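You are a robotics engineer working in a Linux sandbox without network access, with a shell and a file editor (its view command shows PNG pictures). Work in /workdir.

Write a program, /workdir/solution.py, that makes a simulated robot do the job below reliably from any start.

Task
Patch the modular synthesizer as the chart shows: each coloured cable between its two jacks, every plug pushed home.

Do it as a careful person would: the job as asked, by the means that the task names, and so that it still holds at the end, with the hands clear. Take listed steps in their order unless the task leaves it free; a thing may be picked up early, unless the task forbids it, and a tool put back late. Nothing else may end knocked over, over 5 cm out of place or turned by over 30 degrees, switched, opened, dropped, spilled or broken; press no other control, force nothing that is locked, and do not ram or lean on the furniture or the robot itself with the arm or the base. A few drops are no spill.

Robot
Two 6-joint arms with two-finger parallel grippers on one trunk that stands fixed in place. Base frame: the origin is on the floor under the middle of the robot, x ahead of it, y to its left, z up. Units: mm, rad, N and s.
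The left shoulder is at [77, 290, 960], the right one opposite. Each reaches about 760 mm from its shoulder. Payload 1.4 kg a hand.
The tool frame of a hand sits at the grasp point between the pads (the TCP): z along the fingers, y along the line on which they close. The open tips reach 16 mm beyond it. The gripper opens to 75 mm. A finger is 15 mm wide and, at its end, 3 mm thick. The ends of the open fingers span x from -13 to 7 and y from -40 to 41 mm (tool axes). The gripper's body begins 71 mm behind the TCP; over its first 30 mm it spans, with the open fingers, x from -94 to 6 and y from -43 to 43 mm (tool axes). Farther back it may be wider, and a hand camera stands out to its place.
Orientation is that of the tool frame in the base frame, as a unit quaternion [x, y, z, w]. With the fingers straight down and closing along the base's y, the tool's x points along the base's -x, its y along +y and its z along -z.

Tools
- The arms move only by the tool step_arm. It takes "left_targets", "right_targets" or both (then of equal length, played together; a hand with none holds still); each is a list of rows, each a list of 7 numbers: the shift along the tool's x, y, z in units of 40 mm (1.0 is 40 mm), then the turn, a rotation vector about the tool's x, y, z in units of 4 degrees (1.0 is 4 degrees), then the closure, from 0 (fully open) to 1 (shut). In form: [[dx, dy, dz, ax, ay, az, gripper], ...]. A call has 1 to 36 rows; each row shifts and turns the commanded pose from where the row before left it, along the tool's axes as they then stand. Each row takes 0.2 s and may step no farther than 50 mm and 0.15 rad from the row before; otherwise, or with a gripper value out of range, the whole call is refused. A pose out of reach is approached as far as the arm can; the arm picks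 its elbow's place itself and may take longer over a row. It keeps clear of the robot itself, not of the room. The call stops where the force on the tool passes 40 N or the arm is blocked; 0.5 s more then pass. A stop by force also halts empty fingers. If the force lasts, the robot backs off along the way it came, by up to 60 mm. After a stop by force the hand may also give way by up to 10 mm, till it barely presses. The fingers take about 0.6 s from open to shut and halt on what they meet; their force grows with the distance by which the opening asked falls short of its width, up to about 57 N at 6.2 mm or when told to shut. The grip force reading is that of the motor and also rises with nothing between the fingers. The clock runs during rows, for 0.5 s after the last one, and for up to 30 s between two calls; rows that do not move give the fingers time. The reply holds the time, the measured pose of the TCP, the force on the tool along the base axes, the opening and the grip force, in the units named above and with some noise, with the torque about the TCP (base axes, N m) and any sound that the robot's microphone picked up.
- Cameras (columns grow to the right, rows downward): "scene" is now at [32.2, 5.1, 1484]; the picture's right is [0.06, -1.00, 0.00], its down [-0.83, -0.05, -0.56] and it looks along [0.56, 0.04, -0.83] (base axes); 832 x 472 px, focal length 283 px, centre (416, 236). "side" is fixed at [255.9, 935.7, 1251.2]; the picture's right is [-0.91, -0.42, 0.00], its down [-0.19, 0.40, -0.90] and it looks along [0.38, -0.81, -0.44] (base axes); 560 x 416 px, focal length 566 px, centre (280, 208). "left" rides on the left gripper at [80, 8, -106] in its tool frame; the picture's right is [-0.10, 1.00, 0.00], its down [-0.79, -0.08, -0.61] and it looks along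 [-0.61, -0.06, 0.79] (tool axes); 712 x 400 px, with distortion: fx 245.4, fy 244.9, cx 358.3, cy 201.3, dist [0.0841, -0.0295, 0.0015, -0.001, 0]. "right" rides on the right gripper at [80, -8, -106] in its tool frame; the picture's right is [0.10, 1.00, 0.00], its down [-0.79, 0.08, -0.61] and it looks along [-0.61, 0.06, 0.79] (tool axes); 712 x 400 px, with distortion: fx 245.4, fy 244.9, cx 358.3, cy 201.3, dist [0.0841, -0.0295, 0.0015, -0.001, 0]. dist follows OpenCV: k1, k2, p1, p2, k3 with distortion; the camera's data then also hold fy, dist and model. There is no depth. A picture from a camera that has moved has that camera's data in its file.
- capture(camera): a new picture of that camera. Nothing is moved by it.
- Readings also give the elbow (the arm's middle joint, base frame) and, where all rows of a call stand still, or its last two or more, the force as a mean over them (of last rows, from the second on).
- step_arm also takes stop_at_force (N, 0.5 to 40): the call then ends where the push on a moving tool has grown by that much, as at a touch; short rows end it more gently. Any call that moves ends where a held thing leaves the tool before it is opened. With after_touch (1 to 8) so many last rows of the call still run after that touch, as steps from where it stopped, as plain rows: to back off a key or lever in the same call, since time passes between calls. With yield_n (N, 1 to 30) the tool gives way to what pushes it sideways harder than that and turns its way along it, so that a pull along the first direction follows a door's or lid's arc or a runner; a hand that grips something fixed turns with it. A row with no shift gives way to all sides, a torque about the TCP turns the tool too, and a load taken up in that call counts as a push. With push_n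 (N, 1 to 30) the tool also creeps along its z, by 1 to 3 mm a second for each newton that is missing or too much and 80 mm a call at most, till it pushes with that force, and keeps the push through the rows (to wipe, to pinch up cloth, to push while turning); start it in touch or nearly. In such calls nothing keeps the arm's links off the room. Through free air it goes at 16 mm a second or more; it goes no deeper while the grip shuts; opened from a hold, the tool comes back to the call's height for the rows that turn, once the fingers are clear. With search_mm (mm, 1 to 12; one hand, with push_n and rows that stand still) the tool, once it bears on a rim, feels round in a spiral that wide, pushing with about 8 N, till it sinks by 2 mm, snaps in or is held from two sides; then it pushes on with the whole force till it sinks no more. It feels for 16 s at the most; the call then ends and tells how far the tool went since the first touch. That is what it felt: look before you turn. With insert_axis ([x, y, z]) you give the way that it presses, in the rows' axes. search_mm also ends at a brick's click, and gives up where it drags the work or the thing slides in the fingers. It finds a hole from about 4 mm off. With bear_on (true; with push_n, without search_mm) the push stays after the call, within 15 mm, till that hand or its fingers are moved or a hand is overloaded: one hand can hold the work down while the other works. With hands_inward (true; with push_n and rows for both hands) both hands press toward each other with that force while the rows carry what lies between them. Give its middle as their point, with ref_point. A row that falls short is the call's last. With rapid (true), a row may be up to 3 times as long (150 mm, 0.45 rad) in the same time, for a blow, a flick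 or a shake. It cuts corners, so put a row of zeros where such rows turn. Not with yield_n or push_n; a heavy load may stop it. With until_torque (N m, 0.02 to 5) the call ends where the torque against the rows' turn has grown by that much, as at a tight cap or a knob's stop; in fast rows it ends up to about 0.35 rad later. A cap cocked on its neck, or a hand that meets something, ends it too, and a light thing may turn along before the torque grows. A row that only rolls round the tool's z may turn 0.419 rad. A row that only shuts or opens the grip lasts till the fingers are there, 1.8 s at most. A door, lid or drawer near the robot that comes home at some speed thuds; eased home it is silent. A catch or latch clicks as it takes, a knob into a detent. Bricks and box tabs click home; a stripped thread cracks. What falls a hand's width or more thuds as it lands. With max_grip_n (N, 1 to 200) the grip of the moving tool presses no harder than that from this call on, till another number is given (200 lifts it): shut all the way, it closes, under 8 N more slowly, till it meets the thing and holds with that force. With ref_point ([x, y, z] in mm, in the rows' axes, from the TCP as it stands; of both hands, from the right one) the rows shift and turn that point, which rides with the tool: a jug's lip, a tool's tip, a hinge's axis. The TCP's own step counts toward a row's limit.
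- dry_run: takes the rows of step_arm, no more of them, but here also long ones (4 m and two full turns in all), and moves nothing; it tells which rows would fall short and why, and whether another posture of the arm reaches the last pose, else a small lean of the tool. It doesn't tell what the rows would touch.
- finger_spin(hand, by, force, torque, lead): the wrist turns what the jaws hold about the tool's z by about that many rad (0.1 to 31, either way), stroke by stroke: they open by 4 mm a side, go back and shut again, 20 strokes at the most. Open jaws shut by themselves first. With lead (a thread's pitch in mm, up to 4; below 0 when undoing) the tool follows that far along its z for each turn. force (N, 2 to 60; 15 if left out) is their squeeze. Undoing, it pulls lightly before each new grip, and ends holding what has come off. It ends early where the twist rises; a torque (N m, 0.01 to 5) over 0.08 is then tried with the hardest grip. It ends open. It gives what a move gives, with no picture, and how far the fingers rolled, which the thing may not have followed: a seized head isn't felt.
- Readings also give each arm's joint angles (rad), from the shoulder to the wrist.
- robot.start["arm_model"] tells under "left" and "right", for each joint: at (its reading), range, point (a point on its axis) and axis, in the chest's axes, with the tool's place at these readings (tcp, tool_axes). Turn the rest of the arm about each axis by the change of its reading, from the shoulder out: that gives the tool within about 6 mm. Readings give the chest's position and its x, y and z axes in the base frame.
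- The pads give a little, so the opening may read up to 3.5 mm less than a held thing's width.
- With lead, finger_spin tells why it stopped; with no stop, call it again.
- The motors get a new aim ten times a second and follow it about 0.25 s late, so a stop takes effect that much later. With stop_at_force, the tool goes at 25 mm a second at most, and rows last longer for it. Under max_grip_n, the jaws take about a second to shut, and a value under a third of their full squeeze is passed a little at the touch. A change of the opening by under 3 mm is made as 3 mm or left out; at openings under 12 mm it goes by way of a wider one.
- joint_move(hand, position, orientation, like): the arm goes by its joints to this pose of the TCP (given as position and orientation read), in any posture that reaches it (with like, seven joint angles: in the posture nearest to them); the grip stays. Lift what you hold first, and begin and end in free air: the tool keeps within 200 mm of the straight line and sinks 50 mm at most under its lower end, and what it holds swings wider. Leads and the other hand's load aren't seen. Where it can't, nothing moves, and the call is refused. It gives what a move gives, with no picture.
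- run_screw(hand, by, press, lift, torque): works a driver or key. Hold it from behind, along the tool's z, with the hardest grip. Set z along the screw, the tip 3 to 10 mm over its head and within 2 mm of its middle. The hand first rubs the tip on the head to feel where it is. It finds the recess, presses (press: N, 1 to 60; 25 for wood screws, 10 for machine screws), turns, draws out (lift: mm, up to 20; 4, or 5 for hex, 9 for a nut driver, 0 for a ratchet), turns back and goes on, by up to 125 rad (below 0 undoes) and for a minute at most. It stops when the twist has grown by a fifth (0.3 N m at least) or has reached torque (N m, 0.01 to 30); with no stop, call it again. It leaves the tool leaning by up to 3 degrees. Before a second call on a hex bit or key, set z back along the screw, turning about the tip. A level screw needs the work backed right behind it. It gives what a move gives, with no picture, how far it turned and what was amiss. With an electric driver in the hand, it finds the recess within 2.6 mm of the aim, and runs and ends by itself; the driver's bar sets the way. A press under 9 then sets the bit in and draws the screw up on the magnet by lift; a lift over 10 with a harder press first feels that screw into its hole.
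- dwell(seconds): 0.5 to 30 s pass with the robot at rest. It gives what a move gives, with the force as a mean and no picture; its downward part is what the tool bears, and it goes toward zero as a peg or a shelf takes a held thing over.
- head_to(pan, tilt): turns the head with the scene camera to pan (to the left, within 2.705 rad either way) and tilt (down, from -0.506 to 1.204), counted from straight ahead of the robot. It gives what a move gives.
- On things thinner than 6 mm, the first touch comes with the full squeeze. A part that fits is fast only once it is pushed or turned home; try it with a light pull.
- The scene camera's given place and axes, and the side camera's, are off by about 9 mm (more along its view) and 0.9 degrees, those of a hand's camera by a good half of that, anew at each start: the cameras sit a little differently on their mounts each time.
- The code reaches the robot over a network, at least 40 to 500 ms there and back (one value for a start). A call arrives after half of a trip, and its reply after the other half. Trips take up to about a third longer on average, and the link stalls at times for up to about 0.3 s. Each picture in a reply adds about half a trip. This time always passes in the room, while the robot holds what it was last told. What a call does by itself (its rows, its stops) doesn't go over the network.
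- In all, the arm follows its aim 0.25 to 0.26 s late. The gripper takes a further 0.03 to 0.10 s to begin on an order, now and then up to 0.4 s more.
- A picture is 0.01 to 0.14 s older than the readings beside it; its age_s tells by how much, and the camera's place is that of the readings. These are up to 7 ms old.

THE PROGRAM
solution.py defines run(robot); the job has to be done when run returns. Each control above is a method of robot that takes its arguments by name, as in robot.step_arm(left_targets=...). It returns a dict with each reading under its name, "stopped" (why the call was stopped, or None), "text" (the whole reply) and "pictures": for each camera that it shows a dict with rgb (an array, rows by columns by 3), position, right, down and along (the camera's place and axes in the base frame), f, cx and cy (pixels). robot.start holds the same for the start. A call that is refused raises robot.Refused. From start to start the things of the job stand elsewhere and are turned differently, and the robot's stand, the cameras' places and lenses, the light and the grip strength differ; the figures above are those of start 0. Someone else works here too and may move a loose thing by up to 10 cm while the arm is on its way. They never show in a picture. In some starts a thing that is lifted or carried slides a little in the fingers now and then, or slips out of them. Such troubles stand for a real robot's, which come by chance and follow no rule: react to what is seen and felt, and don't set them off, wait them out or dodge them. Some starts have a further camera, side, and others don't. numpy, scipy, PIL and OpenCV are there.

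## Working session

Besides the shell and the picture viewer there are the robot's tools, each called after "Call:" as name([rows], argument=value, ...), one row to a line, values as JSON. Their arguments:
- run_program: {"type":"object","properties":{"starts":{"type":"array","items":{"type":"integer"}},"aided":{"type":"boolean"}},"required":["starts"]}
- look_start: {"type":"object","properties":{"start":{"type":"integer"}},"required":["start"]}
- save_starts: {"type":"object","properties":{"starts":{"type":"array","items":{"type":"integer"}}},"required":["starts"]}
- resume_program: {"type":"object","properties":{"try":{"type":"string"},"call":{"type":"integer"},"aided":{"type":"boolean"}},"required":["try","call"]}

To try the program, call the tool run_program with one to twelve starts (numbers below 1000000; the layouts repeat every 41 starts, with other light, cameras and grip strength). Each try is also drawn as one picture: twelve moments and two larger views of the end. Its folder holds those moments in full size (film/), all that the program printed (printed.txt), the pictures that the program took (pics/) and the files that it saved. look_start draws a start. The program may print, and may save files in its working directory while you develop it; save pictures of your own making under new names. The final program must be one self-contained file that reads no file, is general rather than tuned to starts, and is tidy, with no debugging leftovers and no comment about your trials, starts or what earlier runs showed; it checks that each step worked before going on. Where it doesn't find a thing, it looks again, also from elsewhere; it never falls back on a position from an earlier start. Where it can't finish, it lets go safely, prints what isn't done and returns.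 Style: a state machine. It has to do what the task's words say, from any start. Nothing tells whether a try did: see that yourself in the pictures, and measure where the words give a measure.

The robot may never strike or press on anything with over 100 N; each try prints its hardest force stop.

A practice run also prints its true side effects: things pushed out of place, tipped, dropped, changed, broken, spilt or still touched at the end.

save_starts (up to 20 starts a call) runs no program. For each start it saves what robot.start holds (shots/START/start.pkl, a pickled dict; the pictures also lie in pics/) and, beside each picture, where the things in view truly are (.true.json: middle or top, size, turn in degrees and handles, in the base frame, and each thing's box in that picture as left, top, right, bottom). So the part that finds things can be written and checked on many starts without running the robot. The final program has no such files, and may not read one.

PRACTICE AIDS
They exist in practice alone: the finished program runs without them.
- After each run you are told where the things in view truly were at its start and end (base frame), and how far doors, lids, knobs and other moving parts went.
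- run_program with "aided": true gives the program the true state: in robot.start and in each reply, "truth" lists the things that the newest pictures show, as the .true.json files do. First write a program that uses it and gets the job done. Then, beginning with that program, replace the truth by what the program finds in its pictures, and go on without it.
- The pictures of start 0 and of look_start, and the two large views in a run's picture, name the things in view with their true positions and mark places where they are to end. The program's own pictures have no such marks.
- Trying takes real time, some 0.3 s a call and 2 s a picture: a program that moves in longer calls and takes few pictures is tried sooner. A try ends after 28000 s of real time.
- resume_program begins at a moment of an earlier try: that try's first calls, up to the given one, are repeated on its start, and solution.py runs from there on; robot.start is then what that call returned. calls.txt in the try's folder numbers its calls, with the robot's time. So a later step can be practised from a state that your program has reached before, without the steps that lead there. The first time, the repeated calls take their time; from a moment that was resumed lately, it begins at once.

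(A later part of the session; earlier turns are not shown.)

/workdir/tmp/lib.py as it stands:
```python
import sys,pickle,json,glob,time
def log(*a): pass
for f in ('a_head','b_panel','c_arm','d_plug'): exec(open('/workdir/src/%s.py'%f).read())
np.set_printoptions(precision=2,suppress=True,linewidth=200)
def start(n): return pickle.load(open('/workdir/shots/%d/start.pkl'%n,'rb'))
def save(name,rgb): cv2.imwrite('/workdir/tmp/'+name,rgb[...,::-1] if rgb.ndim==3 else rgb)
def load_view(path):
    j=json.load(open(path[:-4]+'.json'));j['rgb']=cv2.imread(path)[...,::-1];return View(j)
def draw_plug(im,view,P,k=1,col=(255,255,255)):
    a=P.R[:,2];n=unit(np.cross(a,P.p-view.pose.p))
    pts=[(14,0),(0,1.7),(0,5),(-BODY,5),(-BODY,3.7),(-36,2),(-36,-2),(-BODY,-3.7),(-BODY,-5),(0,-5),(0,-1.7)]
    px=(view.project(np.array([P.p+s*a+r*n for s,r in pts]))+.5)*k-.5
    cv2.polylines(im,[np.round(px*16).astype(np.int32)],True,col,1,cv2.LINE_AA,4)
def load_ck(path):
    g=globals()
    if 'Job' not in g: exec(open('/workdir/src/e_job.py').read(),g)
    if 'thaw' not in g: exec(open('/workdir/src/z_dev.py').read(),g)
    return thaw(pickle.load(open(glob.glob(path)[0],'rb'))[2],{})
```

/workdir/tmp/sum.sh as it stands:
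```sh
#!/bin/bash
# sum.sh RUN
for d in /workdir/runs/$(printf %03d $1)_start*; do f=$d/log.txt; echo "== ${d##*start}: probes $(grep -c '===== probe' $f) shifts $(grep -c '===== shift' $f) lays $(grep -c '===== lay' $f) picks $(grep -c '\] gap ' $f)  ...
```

```bash
cd /workdir && cat src/c_arm.py
```

```text
# ---------------------------------------------------------------- arms

class Kinematics:
    """The six turning joints of one arm: swivel, shoulder, elbow, wrist pitch, wrist yaw and roll."""

    def __init__(self, model, chest):
        self.used = [i for i, axis in enumerate(model["axis"]) if norm(axis) > 0.5]
        self.home = np.array(model["at"], float)[self.used]
        self.limits = np.array(model["range"], float)[self.used]
        self.points = np.array(model["point"], float)[self.used] + chest
        self.axes = unit(np.array(model["axis"], float)[self.used])
        u, _, vt = np.linalg.svd(np.array(model["tool_axes"], float).T)
        self.tool = Pose(np.array(model["tcp"]) + chest, u @ vt)
        # The arm is laid out straight ahead with its fingers down; solve() counts from there.
        self.ahead = np.array([0.0, *self.home[1:4], np.pi / 2, 0.0])
        fingers = self.chain(self.ahead)[0].R[:, 2]
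        self.ahead[3] += np.arctan2(fingers[0], -fingers[2])
        tool, points, axes = self.chain(self.ahead)
        wrist = points[4] + axes[4] * ((points[5] - points[4]) @ axes[4])
        self.wrist = tool.inv()(wrist)
        self.signs = np.sign([axes[0, 2], 1, 1, 1, axes[4, 0], axes[5, 2]])
        corners = [complex(p[0] - points[0, 0], -p[2]) for p in (*points[1:4], wrist)]
        self.shoulder, self.links = corners[0], np.diff(corners)
        self.limits[2, 0] = np.angle(self.links[0] / self.links[1]) + self.ahead[2] + 0.3

    def chain(self, joints):
        """The tool's pose, and each joint's point and axis."""
        R, p = np.eye(3), np.zeros(3)
        points, axes = np.empty((6, 3)), np.empty((6, 3))
        for i in range(6):
            points[i], axes[i] = R @ self.points[i] + p, R @ self.axes[i]
            step = turn(axes[i] * (joints[i] - self.home[i]))
            R, p = step @ R, step @ (p - points[i]) + points[i]
        return Pose(p, R) @ self.tool, points, axes

    def forward(self, joints):
        return self.chain(joints)[0]

    def solve(self, goal):
        """The joint angles for a tool pose; spare() tells whether the arm can take them."""
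        wrist = goal(self.wrist) - [*self.points[0, :2], 0]
        swivel = np.arctan2(wrist[1], wrist[0])
        R = turn([0, 0, -swivel]) @ goal.R
        yaw, pitch, roll = np.arcsin(R[1, 2]), np.arctan2(-R[0, 2], -R[2, 2]), np.arctan2(-R[1, 0], R[1, 1])
        span = complex(np.hypot(*wrist[:2]), -wrist[2]) - self.links[2] * np.exp(1j * pitch) - self.shoulder
        upper, fore = np.abs(self.links[:2])
        cosine = (abs(span) ** 2 - upper ** 2 - fore ** 2) / (2 * upper * fore)
        bend = np.arccos(np.clip(cosine, -1, 1)) - max(cosine - 1, 0)
        shoulder = np.angle(span / (upper + fore * np.exp(1j * bend)) / self.links[0])
        elbow = bend - np.angle(self.links[1] / self.links[0])
        return self.ahead + self.signs * [swivel, shoulder, elbow, pitch - shoulder - elbow, yaw, roll]

    def spare(self, joints):
        """How far (rad) the joints are from the nearest limit; below 0 they are beyond it."""
        return float(min((joints - self.limits[:, 0]).min(), (self.limits[:, 1] - joints).min()))

    def droop(self, joints):
        """The turn that the hand's weight adds, unread, in the wrist's gears."""
        tool, points, axes = self.chain(joints)
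        levers = np.sum(np.cross(tool([-40, 0, -100]) - points, -UP) * axes, axis=1)
        return np.array([0, 0, 0, 0.0055, 0.004, 0]) * np.tanh(levers / 15)


SIDES = ("left", "right")


class Calibration:
    """A Kalman filter over what the readings miss: the errors of both arms and the panel's place."""

    OFFSETS, PLAY, GAINS, MOUNT, SHIFT, LEAN = (slice(i, i + n) for i, n in
                                                ((0, 6), (6, 6), (12, 6), (18, 6), (24, 3), (27, 2)))
    ARM_SPREAD = np.r_[np.radians([1, 1, 1, 2.7, 2.7, 2.7]), 0.0012, 0.0012, 0.0012, 0.003, 0.003, 0.004,
                       0.002, 0.006, 0.006, 0.004, 0.005, 0.002, 5, 5, 5, np.radians([0.6, 0.6, 0.6]),
                       3.5, 3.5, 3.5, np.radians([0.7, 0.7])]
    PANEL_SPREAD = np.array([20, 15, 0, 0, 0, np.radians(2)])
    PARTS = {"left": np.arange(0, 29), "right": np.arange(29, 58), "panel": np.arange(58, 64)}

    def __init__(self, arms):
        self.arms = arms
        self.panel_guess = None
        self.reset()

    def reset(self):
        self.state, self.covariance, self.sightings = np.zeros(64), np.eye(64), []

    def errors(self, side, state=None):
        return (self.state if state is None else state)[self.PARTS[side]] * self.ARM_SPREAD

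    def foot(self, side, errors):
        """How the whole arm is displaced, given that the tool's place is read about right in its home posture."""
        kinematics, lean = self.arms[side].kinematics, turn([*errors[self.LEAN], 0])
        at_home = kinematics.forward(kinematics.home + errors[self.OFFSETS])
        return Pose(kinematics.tool.p + errors[self.SHIFT] - lean @ at_home.p, lean)

    def slips(self, side, errors, joints):
        return errors[self.OFFSETS] + errors[self.PLAY] + errors[self.GAINS] * (joints - self.arms[side].kinematics.home)

    def hand(self, side, joints, state=None):
        """The tool's true pose at these joint angles (readings with their droop)."""
        errors = self.errors(side, state)
        return self.foot(side, errors) @ self.arms[side].kinematics.forward(joints + self.slips(side, errors, joints))

    def mount(self, side, state=None):
        return self.arms[side].mount.nudged(self.errors(side, state)[self.MOUNT])

    def camera(self, side, joints, state=None):
        return self.hand(side, joints, state) @ self.mount(side, state)

    def joints(self, side, pose):
        """The joint readings at which the tool truly has this pose."""
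        errors, kinematics = self.errors(side), self.arms[side].kinematics
        true = kinematics.solve(self.foot(side, errors).inv() @ pose)
        return true - self.slips(side, errors, true - errors[self.OFFSETS]) - kinematics.droop(true)

    def panel(self, state=None):
        return self.panel_guess.nudged((self.state if state is None else state)[self.PARTS["panel"]] * self.PANEL_SPREAD)

    def loosen(self, indices, kept):
        self.state[indices] *= kept
        self.covariance[indices] *= kept
        self.covariance[:, indices] *= kept
        self.covariance[indices, indices] += 1 - kept ** 2

    def place_panel(self, guess):
        self.panel_guess = guess
        self.loosen(self.PARTS["panel"], 0.0)

    def moved(self, side, angle):
        self.loosen(self.PARTS[side][self.PLAY], np.exp(-angle / 0.3))

    def slopes(self, parts, function, state):
        """The derivative of a function of the state that depends on the named parts of it."""
        value = function(state)
        slopes = np.zeros((len(value), len(state)))
        for i in np.concatenate([self.PARTS[part] for part in parts]):
            slopes[:, i] = (function(state + 0.01 * (np.arange(len(state)) == i)) - value) / 0.01
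        return slopes

    def sight_panel(self, view):
        """Learns from the panel's landmarks in a hand's view. Returns how many of them were found."""
        def camera(state):
            return self.panel(state).inv() @ self.camera(view.side, view.joints, state)

        parts, expected = (view.side, "panel"), camera(self.state)
        slopes = self.slopes(parts, lambda state: camera(state).minus(expected), self.state)
        marks, pixels = track_panel(view.at(expected), slopes @ self.covariance @ slopes.T)
        if len(marks) < 6:
            return 0
        return len(marks) * self.learn(parts, lambda state: (view.at(camera(state)).project(marks) - pixels).ravel() / 0.4)

    def weigh(self, parts, misfit, anchor):
        """The state and its information after a measurement, which is taken as linear about `anchor`."""
        slopes = self.slopes(parts, misfit, anchor)
        prior = np.linalg.inv(self.covariance)
        information = prior + slopes.T @ slopes
        return anchor - np.linalg.solve(information, slopes.T @ misfit(anchor) + prior @ (anchor - self.state)), information

    def learn(self, parts, misfit, limit=40.0):
        """Takes in a measurement, given as its misfit (in standard deviations) for a state. Tells if it was credible."""
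        state = self.state
        for _ in range(3):
            state, information = self.weigh(parts, misfit, state)
        if (state - self.state) @ np.linalg.solve(self.covariance, state - self.state) > limit:
            return False
        self.state, self.covariance = state, np.linalg.inv(information)
        self.sightings = [*self.sightings, (parts, misfit)]
        return True

    def revise(self):
        """Works through the sightings again, now that it is known where to linearise them."""
        anchor = self.state
        self.state, self.covariance = np.zeros_like(anchor), np.eye(len(anchor))
        for parts, misfit in self.sightings:
            for side in SIDES:
                self.moved(side, np.inf)
            self.state, information = self.weigh(parts, misfit, anchor)
            self.covariance = np.linalg.inv(information)


class Arm:
    """One arm's model, its last reading and what it was last told."""

    def __init__(self, side, start):
        self.side = side
        self.kinematics = Kinematics(start["arm_model"][side], np.array(start["chest position"]))
        self.take(start)
        self.aim = self.reading
        self.mount = self.reading.inv() @ View(start["pictures"][side]).pose
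        self.cast = np.ones(3)
        self.closure = 1.0 if self.gap < 12 else max(0.0, 1 - self.gap / 75)

    def take(self, reply):
        self.read(Pose(reply[self.side + "_position"], Rotation.from_quat(reply[self.side + "_orientation"]).as_matrix()))
        self.gap = reply[self.side + "_finger_gap"]
        self.force = np.array(reply[self.side + "_force"], float)

    def read(self, pose):
        self.reading = pose
        joints = self.kinematics.solve(pose)
        self.joints = joints + self.kinematics.droop(joints)

    def rows(self, path):
        steps = [a.inv() @ b for a, b in zip(path, path[1:])]
        return [[*map(float, step.p / 40), *map(float, np.degrees(turn_vector(step.R)) / 4), self.closure] for step in steps]

    def nearest(self, path):
        """The pose on a commanded path that is nearest to the reading."""
        poses = [a.nudged(b.minus(a) * u) for a, b in zip(path, path[1:]) for u in np.linspace(0, 1, 11)]
        return min(poses, key=lambda pose: norm(pose.minus(self.reading) * [1, 1, 1, 50, 50, 50]))

    def resync(self):
        """After a move through free air: draws the record of the commanded pose toward where the arm came to rest."""
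        miss = self.reading.minus(self.aim)
        self.aim = self.aim.nudged(miss * (0.9 if norm(miss[:3]) > 10 or norm(miss[3:]) > 0.08 else 0.2))


class Rig:
    """Moves the two arms to true poses and takes pictures from true places."""

    def __init__(self, robot):
        self.robot = robot
        self.arms = {side: Arm(side, robot.start) for side in SIDES}
        self.known = Calibration(self.arms)

    def pose(self, side):
        return self.known.hand(side, self.arms[side].joints)

    def spare(self, side, pose):
        return self.arms[side].kinematics.spare(self.known.joints(side, pose))

    def look(self, side):
        arm = self.arms[side]
        view = View(self.robot.capture(camera=side)["pictures"][side], arm.cast)
        arm.read(view.pose @ arm.mount.inv())
        view.side, view.joints = side, arm.joints
        return self.placed(view)

    def placed(self, view, state=None):
        """A hand's view, set where its camera truly was as far as that is known now."""
        return view.at(self.known.camera(view.side, view.joints, state))

    def play(self, paths, rest=0, **options):
        """Sends the arms along lists of commanded poses, all of one length, and then lets them rest."""
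        paths = {side: [self.arms[side].aim, *path] for side, path in paths.items()}
        paths = {side: path + path[-1:] * rest for side, path in paths.items()}
        count = len(next(iter(paths.values()))) - 1
        size = -(-count // -(-count // 36))
        for first in range(0, count, size):
            parts = {side: path[first:first + size + 1] for side, path in paths.items()}
            reply = self.robot.step_arm(**{side + "_targets": self.arms[side].rows(part) for side, part in parts.items()},
                                        **options)
            for side, arm in self.arms.items():
                before = arm.joints
                arm.take(reply)
                self.known.moved(side, np.abs(arm.joints - before).max())
                if side in parts:
                    arm.aim = arm.nearest(parts[side]) if reply["stopped"] else parts[side][-1]
                    if "is now the measured one" in reply["text"]:
                        arm.aim = arm.reading
            if reply["stopped"]:
                break
        return reply

    def within_reach(self, side, goal):
        """The pose itself or, if it is too far for the arm, the same place with the fingers leaned outward."""
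        axis = unit(np.cross(goal.p - self.arms[side].kinematics.points[0], UP))
        poses = (Pose(goal.p, turn(np.radians(lean) * axis) @ goal.R) for lean in range(0, 60, 3))
        return next((pose for pose in poses if self.spare(side, pose) > 0.02), goal)

    def route(self, side, goal):
        """The way to a true pose, as a function from 0 to 1: a straight line wherever the arm can follow one."""
        kinematics, aim, goal = self.arms[side].kinematics, self.arms[side].aim, self.within_reach(side, goal)
        first, last = kinematics.solve(aim), np.clip(self.known.joints(side, goal), *(kinematics.limits + [0.02, -0.02]).T)
        end = kinematics.forward(last)

        def by_joints(u):
            return kinematics.forward(first + u * (last - first))

        def straight(u):
            return Pose(aim.p + u * (end.p - aim.p), by_joints(u).R)

        room = min(kinematics.spare(first), kinematics.spare(last), 0.04) - 0.02
        fits = all(kinematics.spare(kinematics.solve(straight(u))) > room for u in np.linspace(0.1, 0.9, 7))
        return straight if fits else by_joints

    def move(self, goals, pace=40.0, rest=0, **options):
        """Moves the given hands together to true poses, by at most `pace` mm a row."""
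        routes = {side: self.route(side, goal) for side, goal in goals.items()}
        count = 1
        for route in routes.values():
            poses = [route(u) for u in np.linspace(0, 1, 9)]
            steps = np.array([b.minus(a) for a, b in zip(poses, poses[1:])])
            count = max(count, 8 * np.linalg.norm(steps[:, :3], axis=1).max() / pace,
                        8 * np.linalg.norm(steps[:, 3:], axis=1).max() / 0.125)
        speeds = np.ones(int(np.ceil(count)))
        if pace > 10 and count > 1:
            speeds = np.r_[0.5, speeds[1:], 0.4, 0.1]
        shares = np.cumsum(speeds) / speeds.sum()
        reply = self.play({side: [route(u) for u in shares] for side, route in routes.items()}, rest, **options)
        if rest and not reply["stopped"]:
            for side in goals:
                self.arms[side].resync()
        return reply

    def settle(self, side, goal, within=0.8, tries=4):
        """Corrects for the joints' friction until the tool is at the goal's place. Returns the distance left."""
        arm = self.arms[side]
        for _ in range(tries):
            miss = goal.minus(self.pose(side))
            if norm(miss[:3]) < within or norm(miss[:3]) > 40:
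                break
            twist = 0.7 * miss[3:] * min(1.0, 0.15 / norm(miss[3:])) * (norm(miss[3:]) > 0.03)
            self.play({side: [arm.aim.nudged(np.r_[0.8 * miss[:3], twist])]})
        return norm(goal.p - self.pose(side).p)

    def open(self, side, gap, rest=3):
        """Sets the fingers' opening; 0 grips."""
        self.arms[side].closure = 1 - gap / 75
        if rest:
            self.play({side: []}, rest)
```

```bash
cd /workdir && bash tmp/sum.sh 32 | cut -c1-170
```

```text
== 1004: probes 16 shifts 0 lays 0 picks 11 min take 0.88 aim 0.99 marks 10 nosnap 0 maxstand 2.19 panel 0.91 chart 0.82 
[49 t96 w74] FAULT drop right pick 3 4 [343.59 127.96 827.64]
[52 t100 w75] SETBACK pick the plug slipped out of the right hand
[85 t149 w108] SETBACK pick the fingers did not get the pin
[309 t470 w395] FAULT drop right carry 6 14 [406.49  64.17 911.1 ]
[312 t474 w398] SETBACK carry the plug slipped out of the right hand
[368 t559 w481] FAULT drop left carry 1 7 [440.5  245.55 943.99]
[371 t563 w483] SETBACK carry the plug slipped out of the left hand
[375 t570 w486] ===== unplug red
[383 t581 w491]    # step_arm {} ['heard: pop']
== 11056: probes 21 shifts 0 lays 0 picks 10 min take 0.0 aim 1.0 marks 9 nosnap 0 maxstand 1.39 panel 0.86 chart 0.73 
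[298 t515 w415] FAULT drop left take 3 4 [482.85 191.12 934.31]
[301 t520 w417] SETBACK take the plug slipped out of the left hand
[305 t527 w420] ===== unplug red
[315 t542 w430]    # step_arm {} ['heard: pop']
[326 t565 w454] SETBACK catch the free plug does not hang where it can be taken
[345 t610 w491] SETBACK catch the fingers did not get the hanging plug's pin
[407 t717 w589] SETBACK take the plug is not seen in the right hand
[415 t729 w600] SETBACK take the plug is not seen in the right hand
[423 t742 w610] SETBACK take the plug is not seen in the right hand
== 2071: probes 20 shifts 3 lays 0 picks 18 min take 0.0 aim 1.0 marks 11 nosnap 0 maxstand 1.72 panel 0.91 chart 0.8 
[96 t170 w129]    # step_arm {} ['stopped in row 5 (right hand): the held thing left the tool; the commanded pose is now the measured one']
[97 t171 w130] SETBACK take the plug slipped out of the right hand
[101 t177 w132] ===== unplug green
[111 t190 w140]    # step_arm {} ['heard: pop']
[259 t406 w333] FAULT drop right verify 3 4 [432.79 237.71 913.6 ]
[260 t408 w335]    # step_arm {} ['heard: thud']
[262 t410 w336] SETBACK verify the plug slipped out of the right hand
[266 t417 w338] ===== unplug yellow
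[274 t428 w346]    # step_arm {} ['heard: pop']
[346 t532 w447] SETBACK take the plug is not seen in the right hand
[354 t543 w456] SETBACK take the plug is not seen in the right hand
[362 t553 w465] SETBACK take the plug is not seen in the right hand
[378 t574 w484] SETBACK take the left hand did not get the plug
[382 t578 w488] ===== set_down yellow
[389 t596 w498] ===== unplug yellow
[399 t609 w509]    # step_arm {} ['heard: pop']
[411 t632 w529] SETBACK catch the free plug does not hang where it can be taken
[426 t660 w555] SETBACK catch the free plug does not hang where it can be taken
[432 t673 w564] FAULT drop left hang 16 18 [ 484.31  -11.02 1152.89]
[433 t674 w566]    # step_arm {} ['heard: thud, thud']
[435 t677 w569] SETBACK hang the plug slipped out of the left hand
[443 t690 w582] ===== shift yellow
[459 t716 w608] ===== shift yellow
[477 t745 w646] ===== shift yellow
[524 t827 w768] SETBACK catch the free plug does not hang where it can be taken
[528 t833 w774] ===== set_down yellow
[575 t905 w859] FAULT drop left pick 5 9 [547.08  66.2  859.82]
[577 t909 w862] SETBACK pick the plug slipped out of the left hand
== 220: probes 20 shifts 0 lays 0 picks 12 min take 0.78 aim 0.99 marks 10 nosnap 3 maxstand 4.86 panel 0.92 chart 0.81 
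[71 t131 w104] SETBACK pick the fingers did not get the pin
[129 t224 w189] FAULT drop left take 2 4 [456.73  99.92 937.9 ]
[132 t229 w192] SETBACK take the plug slipped out of the left hand
[136 t234 w196] ===== unplug green
[144 t246 w201]    # step_arm {} ['heard: pop']
[183 t310 w256] FAULT weak push
[211 t350 w287] FAULT drop left carry 1 11 [459.   117.26 928.69]
[212 t352 w288]    # step_arm {} ['heard: thud']
[214 t354 w288] SETBACK carry the plug slipped out of the left hand
[218 t360 w291] ===== unplug green
[229 t374 w298]    # step_arm {} ['heard: pop']
[275 t439 w350] SETBACK catch the fingers did not get the hanging plug's pin
== 3097: probes 18 shifts 0 lays 0 picks 10 min take 0.96 aim 1.0 marks 11 nosnap 6 maxstand 4.71 panel 0.89 chart 0.74 
[194 t320 w261] FAULT drop left carry 4 5 [449.76 508.97 893.4 ]
[197 t325 w266] SETBACK carry the plug slipped out of the left hand
[201 t332 w269] ===== unplug yellow
[210 t344 w279]    # step_arm {} ['heard: pop']
[511 t803 w718] FAULT drop right carry 1 5 [ 393.4  -166.77  847.79]
[512 t805 w719]    # step_arm {} ['heard: thud']
[514 t808 w721] SETBACK carry the plug slipped out of the right hand
[541 t856 w772] FAULT drop left carry 1 8 [ 523.63  174.37 1109.35]
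[542 t858 w773]    # step_arm {} ['heard: thud']
[544 t860 w775] SETBACK carry the plug slipped out of the left hand
[591 t945 w873] SETBACK seat the plug does not go home
== 5026: probes 15 shifts 0 lays 0 picks 10 min take 0.81 aim 0.77 marks 9 nosnap 3 maxstand 4.62 panel 0.9 chart 0.83 
[51 t114 w83] FAULT drop right present 3 17 [457.88 146.37 840.64]
[54 t119 w84] SETBACK present the plug slipped out of the right hand
[152 t296 w237] FAULT weak push
[224 t426 w342] FAULT drop right verify 2 4 [480.47 241.04 912.87]
[225 t428 w342]    # step_arm {} ['heard: thud']
[227 t431 w343] SETBACK verify the plug slipped out of the right hand
[231 t438 w346] ===== unplug yellow
[239 t452 w353]    # step_arm {} ['heard: pop']
== 7036: probes 29 shifts 1 lays 0 picks 13 min take -0.04 aim 0.96 marks 10 nosnap 0 maxstand 5.0 panel 0.92 chart 0.85 
[239 t357 w305] FAULT drop left aim 4 5 [446.6  443.24 847.42]
[242 t361 w311] SETBACK aim the plug slipped out of the left hand
[246 t368 w320] ===== unplug yellow
[255 t381 w337]    # step_arm {} ['heard: pop']
[367 t544 w497] FAULT drop right pick 2 4 [ 389.83 -125.29  819.77]
[370 t549 w498] SETBACK pick the plug slipped out of the right hand
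[519 t754 w688] FAULT drop left carry 1 5 [ 485.39 -113.85  867.67]
[522 t758 w690] SETBACK carry the plug slipped out of the left hand
[583 t862 w781] SETBACK take the plug is not seen in the right hand
[591 t875 w795] SETBACK take the plug is not seen in the right hand
[599 t887 w809] SETBACK take the plug is not seen in the right hand
[603 t892 w813]    # step_arm {} ['stopped in row 5 (right hand): the force on the tool passed its limit at 40 N (the readings are from after the stop); the commanded pos
[604 t893 w814] SETBACK recover a hand was stopped on its way
[608 t898 w819] ===== set_down purple
[615 t915 w833] ===== unplug purple
[625 t929 w843]    # step_arm {} ['heard: pop']
[636 t951 w865] SETBACK catch the free plug does not hang where it can be taken
[651 t981 w896] SETBACK catch the free plug does not hang where it can be taken
[666 t1012 w926] SETBACK catch the free plug does not hang where it can be taken
[681 t1043 w955] SETBACK catch the free plug does not hang where it can be taken
[685 t1051 w963] ===== set_down purple
[696 t1075 w981] ===== shift purple
== 9046: probes 61 shifts 0 lays 0 picks 11 min take 0.92 aim 0.74 marks 9 nosnap 3 maxstand 2.8 panel 0.92 chart 0.81 
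[137 t286 w202] FAULT drop right take 3 5 [438.21 -25.47 848.13]
[140 t291 w204] SETBACK take the plug slipped out of the right hand
[327 t619 w479] FAULT bad hold
[327 t619 w479] SETBACK probe fake
[331 t628 w487] ===== set_down red
[338 t643 w501] ===== unplug red
[347 t658 w513]    # step_arm {} ['heard: pop']
[511 t898 w772] SETBACK probe the pin does not find the jack
[662 t1100 w1013] SETBACK probe the pin does not find the jack
[969 t1608 w1475] FAULT drop right take 2 5 [427.73 -31.6  917.95]
[970 t1610 w1477]    # step_arm {} ['heard: thud']
[972 t1614 w1481] SETBACK take the plug slipped out of the right hand
[976 t1621 w1492] ===== unplug blue
[986 t1638 w1505]    # step_arm {} ['heard: pop']
[1031 t1729 w1589]    # step_arm {} ['stopped in row 6 (left hand): the force on the tool passed its limit at 40 N (the readings are from after the stop); the commanded p
[1032 t1730 w1590] SETBACK take a hand was stopped on its way
```

```bash
cd /workdir && W=200 bash tmp/L 32 2071 80 112; echo; W=200 bash tmp/L 32 2071 300 400
```

```text
[81 t146] found 19 moved [ 0.08 0.39 -0.04]
[81 t146] TOUCH [-1.01 0.35 0.84] [-1.79 5.48 0. ]
[81 t146] ===== probe green
[85 t151] aimed [ 0. -1.] at [-0.59 -1.85 3.62] pressed [-0.46 -1.02 -6.5 ]
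[85 t151] ===== seat green
[86 t154] # step_arm {'stop_at_force': 17} ['heard: snap', "stopped in row 12 (left hand): the force on the tool changed by as much as was asked; the commanded pose now lies on the row's line, as far 
[86 t154] seat [ -0.64 -1.25 -13.85] [-0.8 1.1 5.4] True
[87 t157] seat [ -1.15 -1.55 -14.68] [-5.6 1.3 14.1] True
[89 t160] ===== verify green
[90 t160] landmarks 20
[90 t160] standing ENVELOPE GATE 1.0 0.3
[91 t162] ===== decide green
[91 t162] ===== present green
[91 t162] station [394.15 113.12 925.24] [ 0.22 0.84 -0.5 ]
[92 t165] ===== take green
[95 t168] take 0.99 [0.78 1.02 7.63] [ 2.32 -0.4 0.01]
[96 t170] # step_arm {} ['stopped in row 5 (right hand): the held thing left the tool; the commanded pose is now the measured one']
[97 t171] SETBACK take the plug slipped out of the right hand
[99 t171] ===== recover green
[101 t177] ===== decide green
[101 t177] ===== unplug green
[104 t180] landmarks 21
[106 t183] landmarks 19
[111 t190] # step_arm {} ['heard: pop']
[111 t190] ===== decide green
[111 t190] ===== hang green

[302 t474] caught 8.3
[309 t481] caught 2.2
[311 t486] ===== decide yellow
[311 t486] ===== carry yellow
[314 t490] landmarks 23
[314 t490] ===== aim yellow
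[317 t495] landmarks 18
[317 t495] aim 1.0 [ 0. -0.51 0.44]
[317 t495] ===== touch yellow
[319 t498] found 17 moved [-0.07 0.1 -0.21]
[319 t498] TOUCH [-0.54 0.18 0.46] [-1.64 6.25 0. ]
[319 t498] ===== probe yellow
[324 t504] aimed [ 0. -1.] at [-0.61 -1.41 2.81] pressed [-0.13 -0.94 -0.06]
[325 t504] found 17 moved [ 0.9 -1.09 0.15]
[325 t504] MISS [ 0.9 -1.87 -0.11]
[325 t504] ===== probe yellow
[330 t509] aimed [-0.75 -0.27] at [-0.08 -0.11 3.62] pressed [-2.15 -1.24 0.15]
[331 t509] found 17 moved [ 0.75 -0.71 -0.14]
[331 t509] MISS [-1.35 -2.25 -0.02]
[331 t509] ===== probe yellow
[336 t515] aimed [0.26 0.87] at [0.61 0.48 3.51] pressed [-1.29 0.61 -2.59]
[336 t515] ===== seat yellow
[337 t518] # step_arm {'stop_at_force': 17} ['heard: snap', "stopped in row 16 (left hand): the force on the tool changed by as much as was asked; the commanded pose now lies on the row's line, as far
[337 t518] seat [ -1.28 0.34 -14.29] [-3.4 -1.5 2.3] True
[338 t521] seat [ -1.42 0.47 -14.41] [-3.9 -0.5 4.1] True
[340 t525] ===== verify yellow
[341 t525] landmarks 20
[341 t525] standing OSCILLATOR PITCH 1.0 0.11
[342 t527] ===== decide yellow
[342 t527] ===== present yellow
[342 t527] station [424.7 253. 906.36] [ 0.22 0.84 -0.5 ]
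[343 t530] ===== take yellow
[346 t532] take 0.06 [-3.84 3.41 8.47] [ 4.57 -1.24 0.07]
[346 t532] SETBACK take the plug is not seen in the right hand
[348 t532] ===== recover yellow
[350 t537] ===== decide yellow
[350 t537] ===== present yellow
[350 t537] station [424.7 253. 906.36] [ 0.22 0.84 -0.5 ]
[351 t540] ===== take yellow
[354 t543] take 0.1 [ 1.48 -1.94 -0.49] [ 2.17 -0.3 0.01]
[354 t543] SETBACK take the plug is not seen in the right hand
[356 t543] ===== recover yellow
[358 t547] ===== decide yellow
[358 t547] ===== present yellow
[358 t547] station [424.7 253. 906.36] [ 0.22 0.84 -0.5 ]
[359 t550] ===== take yellow
[362 t553] take 0.0 [0.1 2.8 0.63] [-2.85 0.38 -0. ]
[362 t553] SETBACK take the plug is not seen in the right hand
[364 t553] ===== recover yellow
[366 t558] ===== decide yellow
[366 t558] ===== present yellow
[366 t558] station [424.7 253. 906.36] [ 0.22 0.84 -0.5 ]
[367 t561] ===== take yellow
[370 t563] take 0.87 [-6.78 4.03 8.45] [-1.65 0.9 -0.01]
[376 t571] gaps 1.0 2.2
[378 t574] SETBACK take the left hand did not get the plug
[380 t574] ===== recover yellow
[382 t578] ===== decide yellow
[382 t578] ===== set_down yellow
[389 t596] ===== decide yellow
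[389 t596] ===== unplug yellow
[392 t599] landmarks 22
[394 t602] landmarks 18
[399 t609] # step_arm {} ['heard: pop']
[399 t609] ===== decide yellow
[399 t609] ===== hang yellow
```

```bash
cd /workdir && cat tmp/show.py; cat tmp/mm.py; ls runs/032_start2071 | grep -E "^v_3[3-7]"
```

```text
exec(open('/workdir/tmp/lib.py').read())
import os
# show.py run first last [cols scale]: pictures of calls first..last with the noted plugs drawn in
run=glob.glob("/workdir/runs/%03d_start%s"%(int(sys.argv[1].split(":")[0]),(sys.argv[1].split(":")+["*"])[1]))[0];a,b=int(sys.argv[2]),int(sys.argv[3])
cols=int(sys.argv[4]) if len(sys.argv)>4 else 3;k=float(sys.argv[5]) if len(sys.argv)>5 else .8
only=sys.argv[6].split(',') if len(sys.argv)>6 and sys.argv[6]!='-' else None
crop=[int(x) for x in sys.argv[7].split(',')] if len(sys.argv)>7 else None
def thaw(o,memo):
    if isinstance(o,tuple) and o and isinstance(o[0],str):
        if o[0]=='@ref': return memo[o[1]]
        if o[0]=='@obj': memo[o[1]]=Pose(o[3]['p'],o[3]['R']);return memo[o[1]]
    if isinstance(o,dict): return {k:thaw(v,memo) for k,v in o.items()}
    if isinstance(o,list): return [thaw(v,memo) for v in o]
    return o
ims=[]
for f in sorted(glob.glob(run+'/p_*.png'),key=lambda f:int(os.path.basename(f).split('_')[1])):
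    n=int(os.path.basename(f).split('_')[1])
    if not a<=n<=b: continue
    notes=[thaw(pickle.load(open(g,'rb')),{}) for g in glob.glob(run+'/v_%03d_*.pk'%n)]
    if only and not any(o in f or any(o==d['tag'] for d in notes) for o in only): continue
    v=load_view(f);im=cv2.resize(v.rgb,None,fx=k,fy=k,interpolation=cv2.INTER_CUBIC if k>1 else cv2.INTER_AREA);tag=''
    if os.environ.get('G'): im=(255*(im/255.)**float(os.environ['G'])).astype(np.uint8)
    for d in notes:
        w=v.at(Pose(*d['pose']));tag+=' '+d['tag']
        if os.environ.get('N'): continue
        for key,col in (('guess',(255,0,255)),('plug',(255,255,255)),('plugs',(255,255,255))):
            P=d.get(key)
            for p in (P if isinstance(P,list) else [P] if P else []): draw_plug(im,w,p,k,col)
        for p in np.reshape(d.get('points',[]),(-1,3)):
            cv2.circle(im,tuple(int(x) for x in np.clip((w.project(p)+.5)*k-.5,-999,9999)*16),32,(0,255,255),1,cv2.LINE_AA,4)
    if crop and v.width==712: im=im[int(crop[1]*k):int(crop[3]*k),int(crop[0]*k):int(crop[2]*k)].copy()
    cv2.putText(im,os.path.basename(f)[2:-4]+tag,(4,14),0,0.45,(255,255,0),1);ims.append(im)
h=max(i.shape[0] for i in ims);w=max(i.shape[1] for i in ims);M=np.zeros((-(-len(ims)//cols)*h,cols*w,3),np.uint8)
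for j,i in enumerate(ims): M[j//cols*h:j//cols*h+i.shape[0],j%cols*w:j%cols*w+i.shape[1]]=i
save('a.png',M);print(len(ims),M.shape)
# mm.py cols scale RUN:START:CALL ... : single pictures from several runs
import sys,subprocess,cv2,numpy as np
ims=[]
for a in sys.argv[3:]:
    r,s,c=a.split(':')[:3]; crop=a.split(':')[3:]
    subprocess.run(['python3','/workdir/tmp/show.py',r+':'+s,c,c,'1',sys.argv[2],'-']+crop,capture_output=True); im=cv2.imread('/workdir/tmp/a.png'); cv2.putText(im,s,(im.shape[1]-60,14),0,0.45,(0,255,255),1); ims.append(im)
cols=int(sys.argv[1]);h=max(i.shape[0] for i in ims);w=max(i.shape[1] for i in ims);M=np.zeros((-(-len(ims)//cols)*h,cols*w,3),np.uint8)
for j,i in enumerate(ims): M[j//cols*h:j//cols*h+i.shape[0],j%cols*w:j%cols*w+i.shape[1]]=i
cv2.imwrite('/workdir/tmp/a.png',M)
v_331_miss.pk
v_341_seated.pk
v_344_take.pk
v_346_take.pk
v_352_take.pk
v_354_take.pk
v_360_take.pk
v_362_take.pk
v_368_take.pk
v_370_take.pk
```

```bash
cd /workdir && python3 tmp/mm.py 2 1.0 32:2071:302 32:2071:309 32:2071:344 32:2071:346 32:2071:370 32:2071:93 32:2071:95 32:2071:97
```

```text
(no output)
```

View /workdir/tmp/a.png

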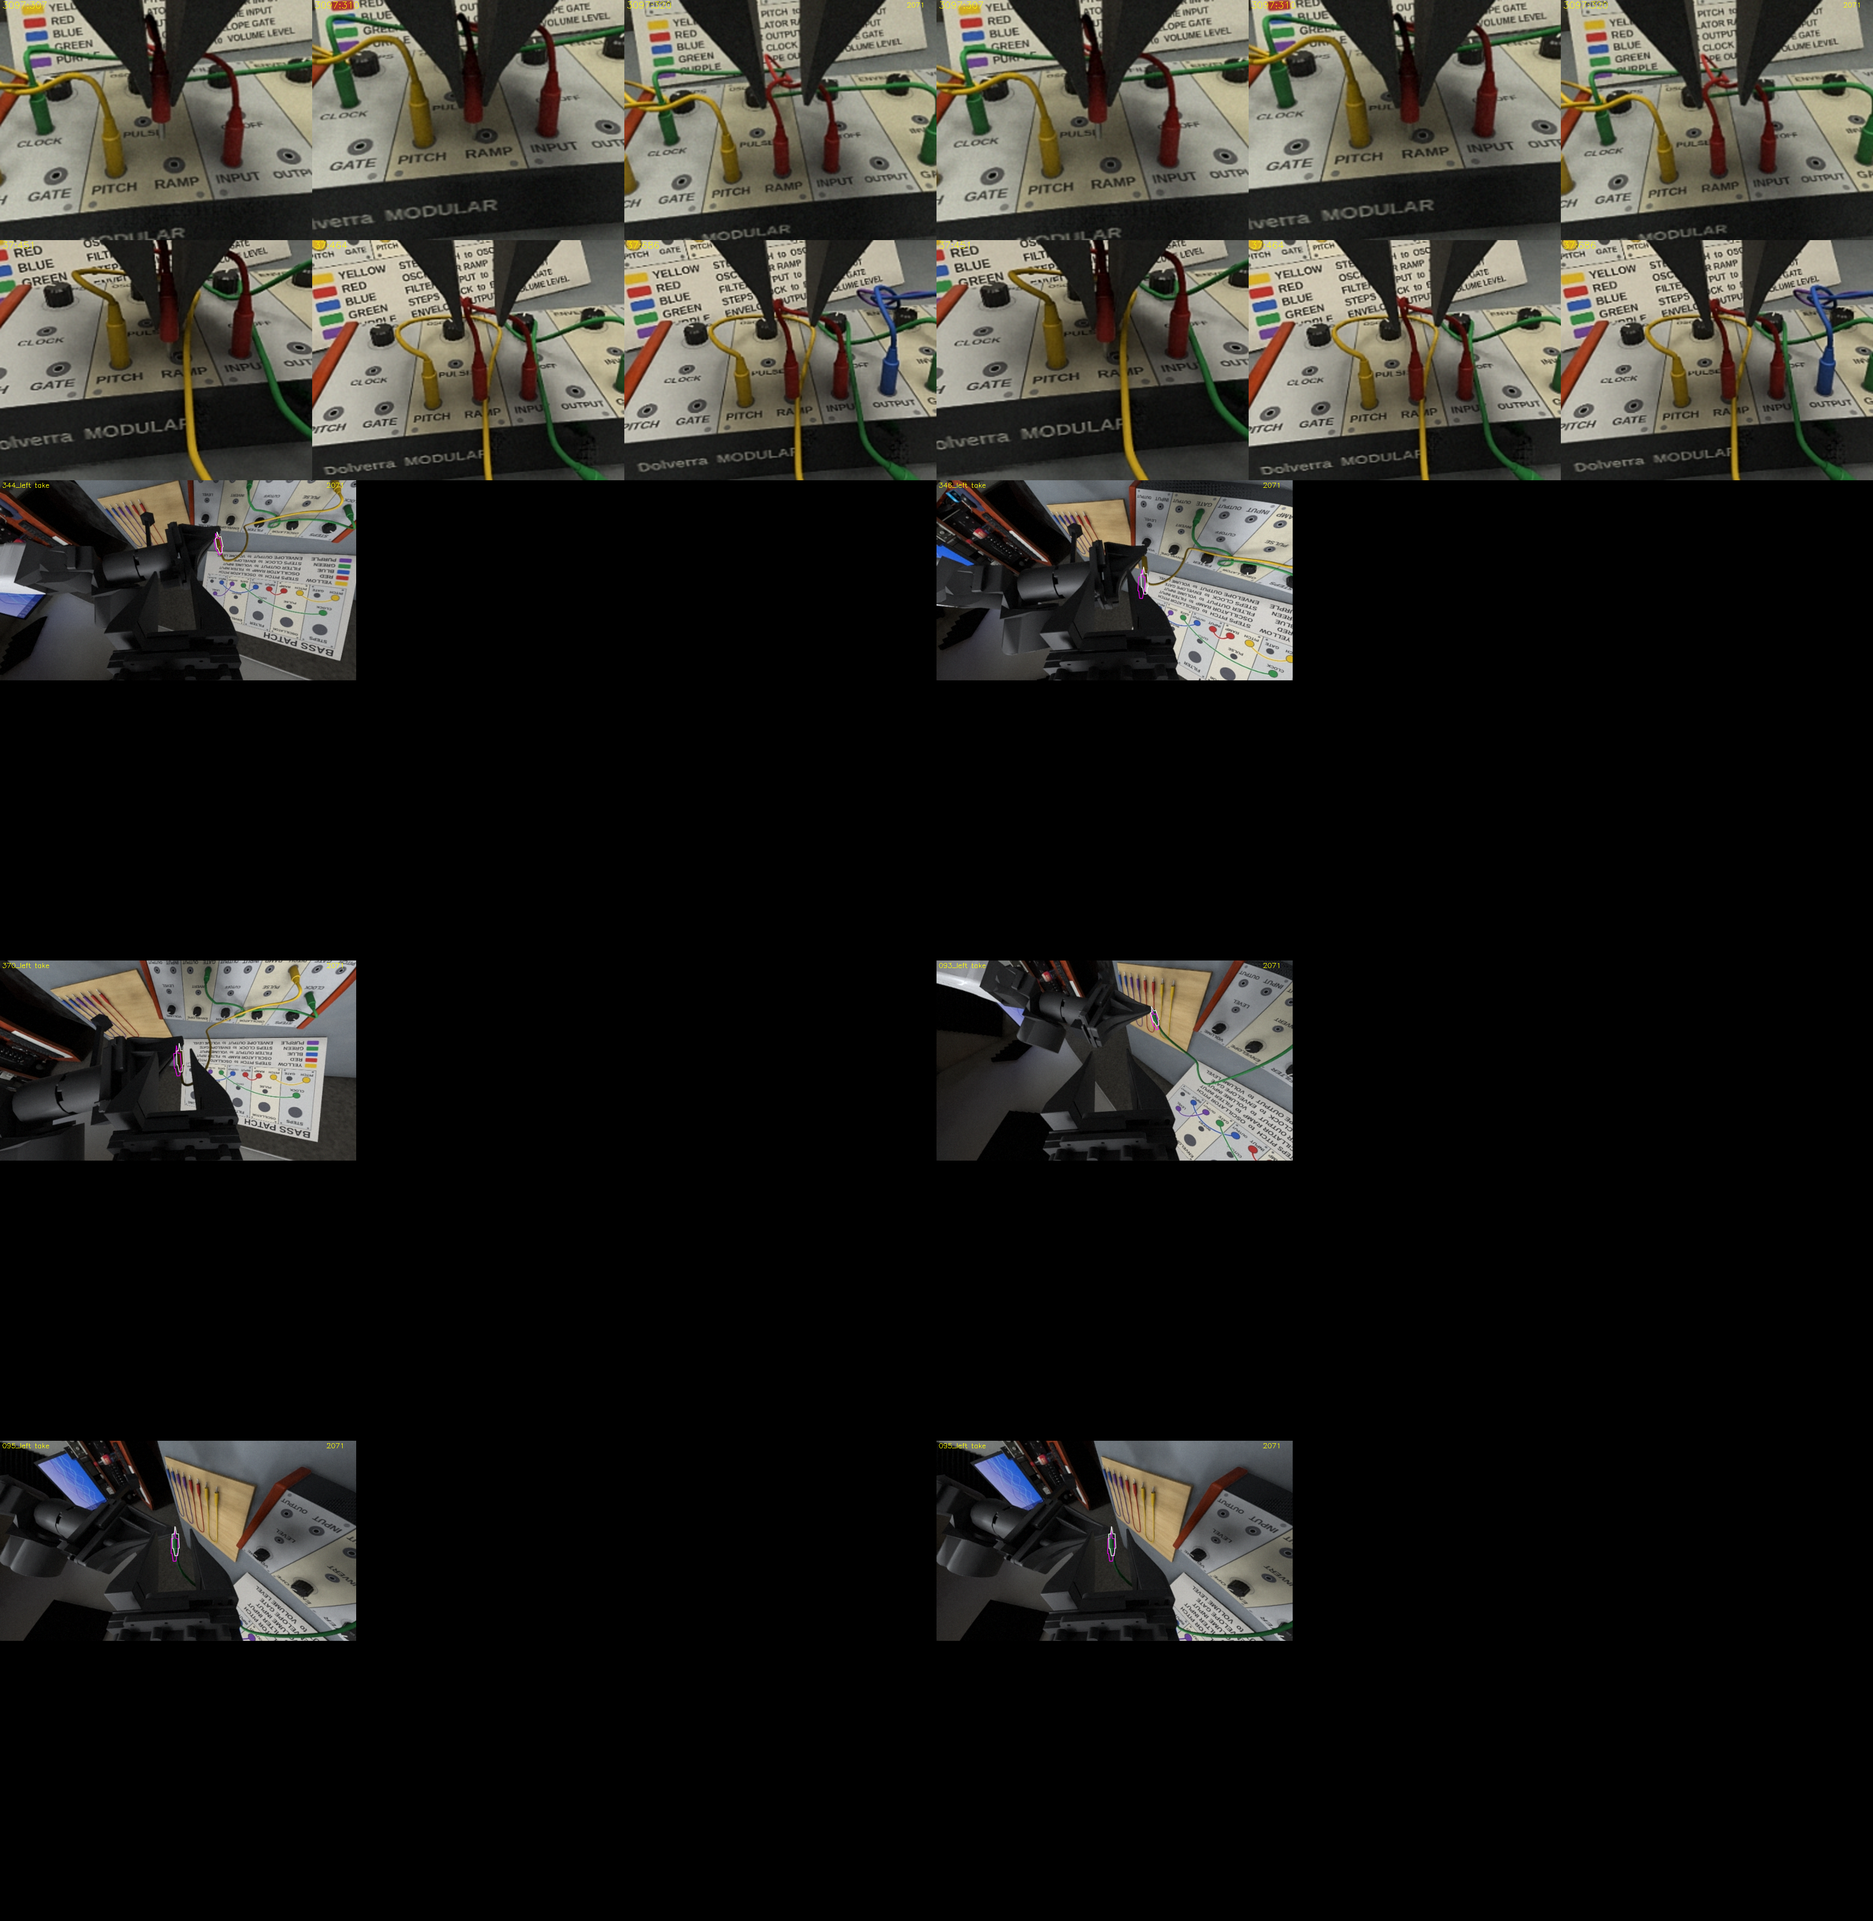

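```bash
cd /workdir && G=0.6 python3 tmp/mm.py 3 2.2 32:2071:344:330,60,560,280 32:2071:346:300,100,530,320 32:2071:370:260,100,490,320 32:2071:93:330,60,560,280 32:2071:95:240,100,470,320 32:2071:354:300,100,530,320; for r in 26 29 31 32; do cat runs/0${r}_start*/log.txt 2>/dev/null | grep -E '\] take ' | sed -E 's/.*take //; s/[][]/ /g' | awk -v r=$r '$1>0.7{n++; z+=$4; zz+=$4*$4; if($4>mx)mx=$4; if($4<mn)mn=$4; x+=$2*$2; y+=$3*$3} END{if(n)print r, n, z/n, sqrt(zz/n-(z/n)^2), mn, mx, sqrt(x/n), sqrt(y/n)}'; done
```

```text
26 110 3.42264 2.93803 -5.74 10.67 1.46467 2.42064
31 40 2.80575 1.95692 -2.54 8.02 2.24839 3.49834
32 94 3.61755 2.16761 -2.58 9.33 2.05087 2.82194
```

View /workdir/tmp/a.png

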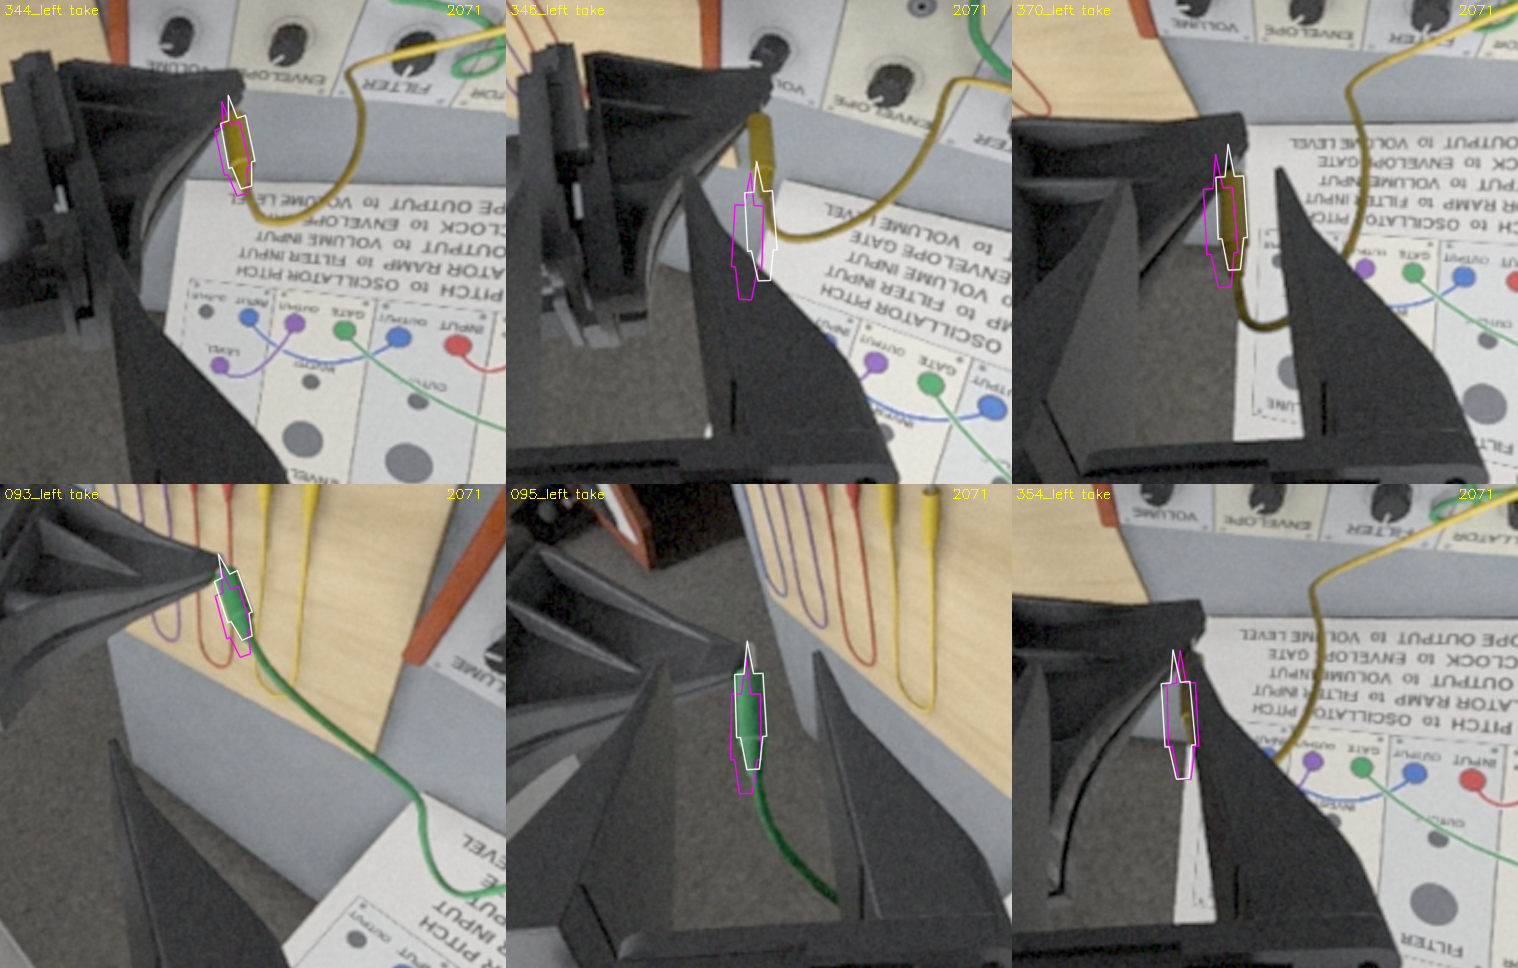

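```bash
cd /workdir && ls runs/032_start2071 | grep -E "p_3(4[4-9]|5[0-6])"; python3 tmp/show.py 32:2071 347 356 2 1.3 side,scene; sed -n 340,356p runs/032_start2071/calls.txt | cut -c1-200
```

```text
p_344_left.json
p_344_left.png
p_346_left.json
p_346_left.png
p_347_side.json
p_347_side.png
p_348_scene.json
p_348_scene.png
p_352_left.json
p_352_left.png
p_354_left.json
p_354_left.png
p_355_side.json
p_355_side.png
p_356_scene.json
p_356_scene.png
4 (1228, 2164, 3)
340 525.1 s step_arm
341 525.2 s capture
342 527.2 s step_arm
343 529.8 s step_arm
344 529.9 s capture
345 532.2 s step_arm
346 532.3 s capture
347 532.7 s capture
348 532.9 s capture
349 534.8 s step_arm
350 537.4 s step_arm
351 540.5 s step_arm
352 540.6 s capture
353 542.7 s step_arm
354 542.8 s capture
355 543.2 s capture
356 543.4 s capture
```

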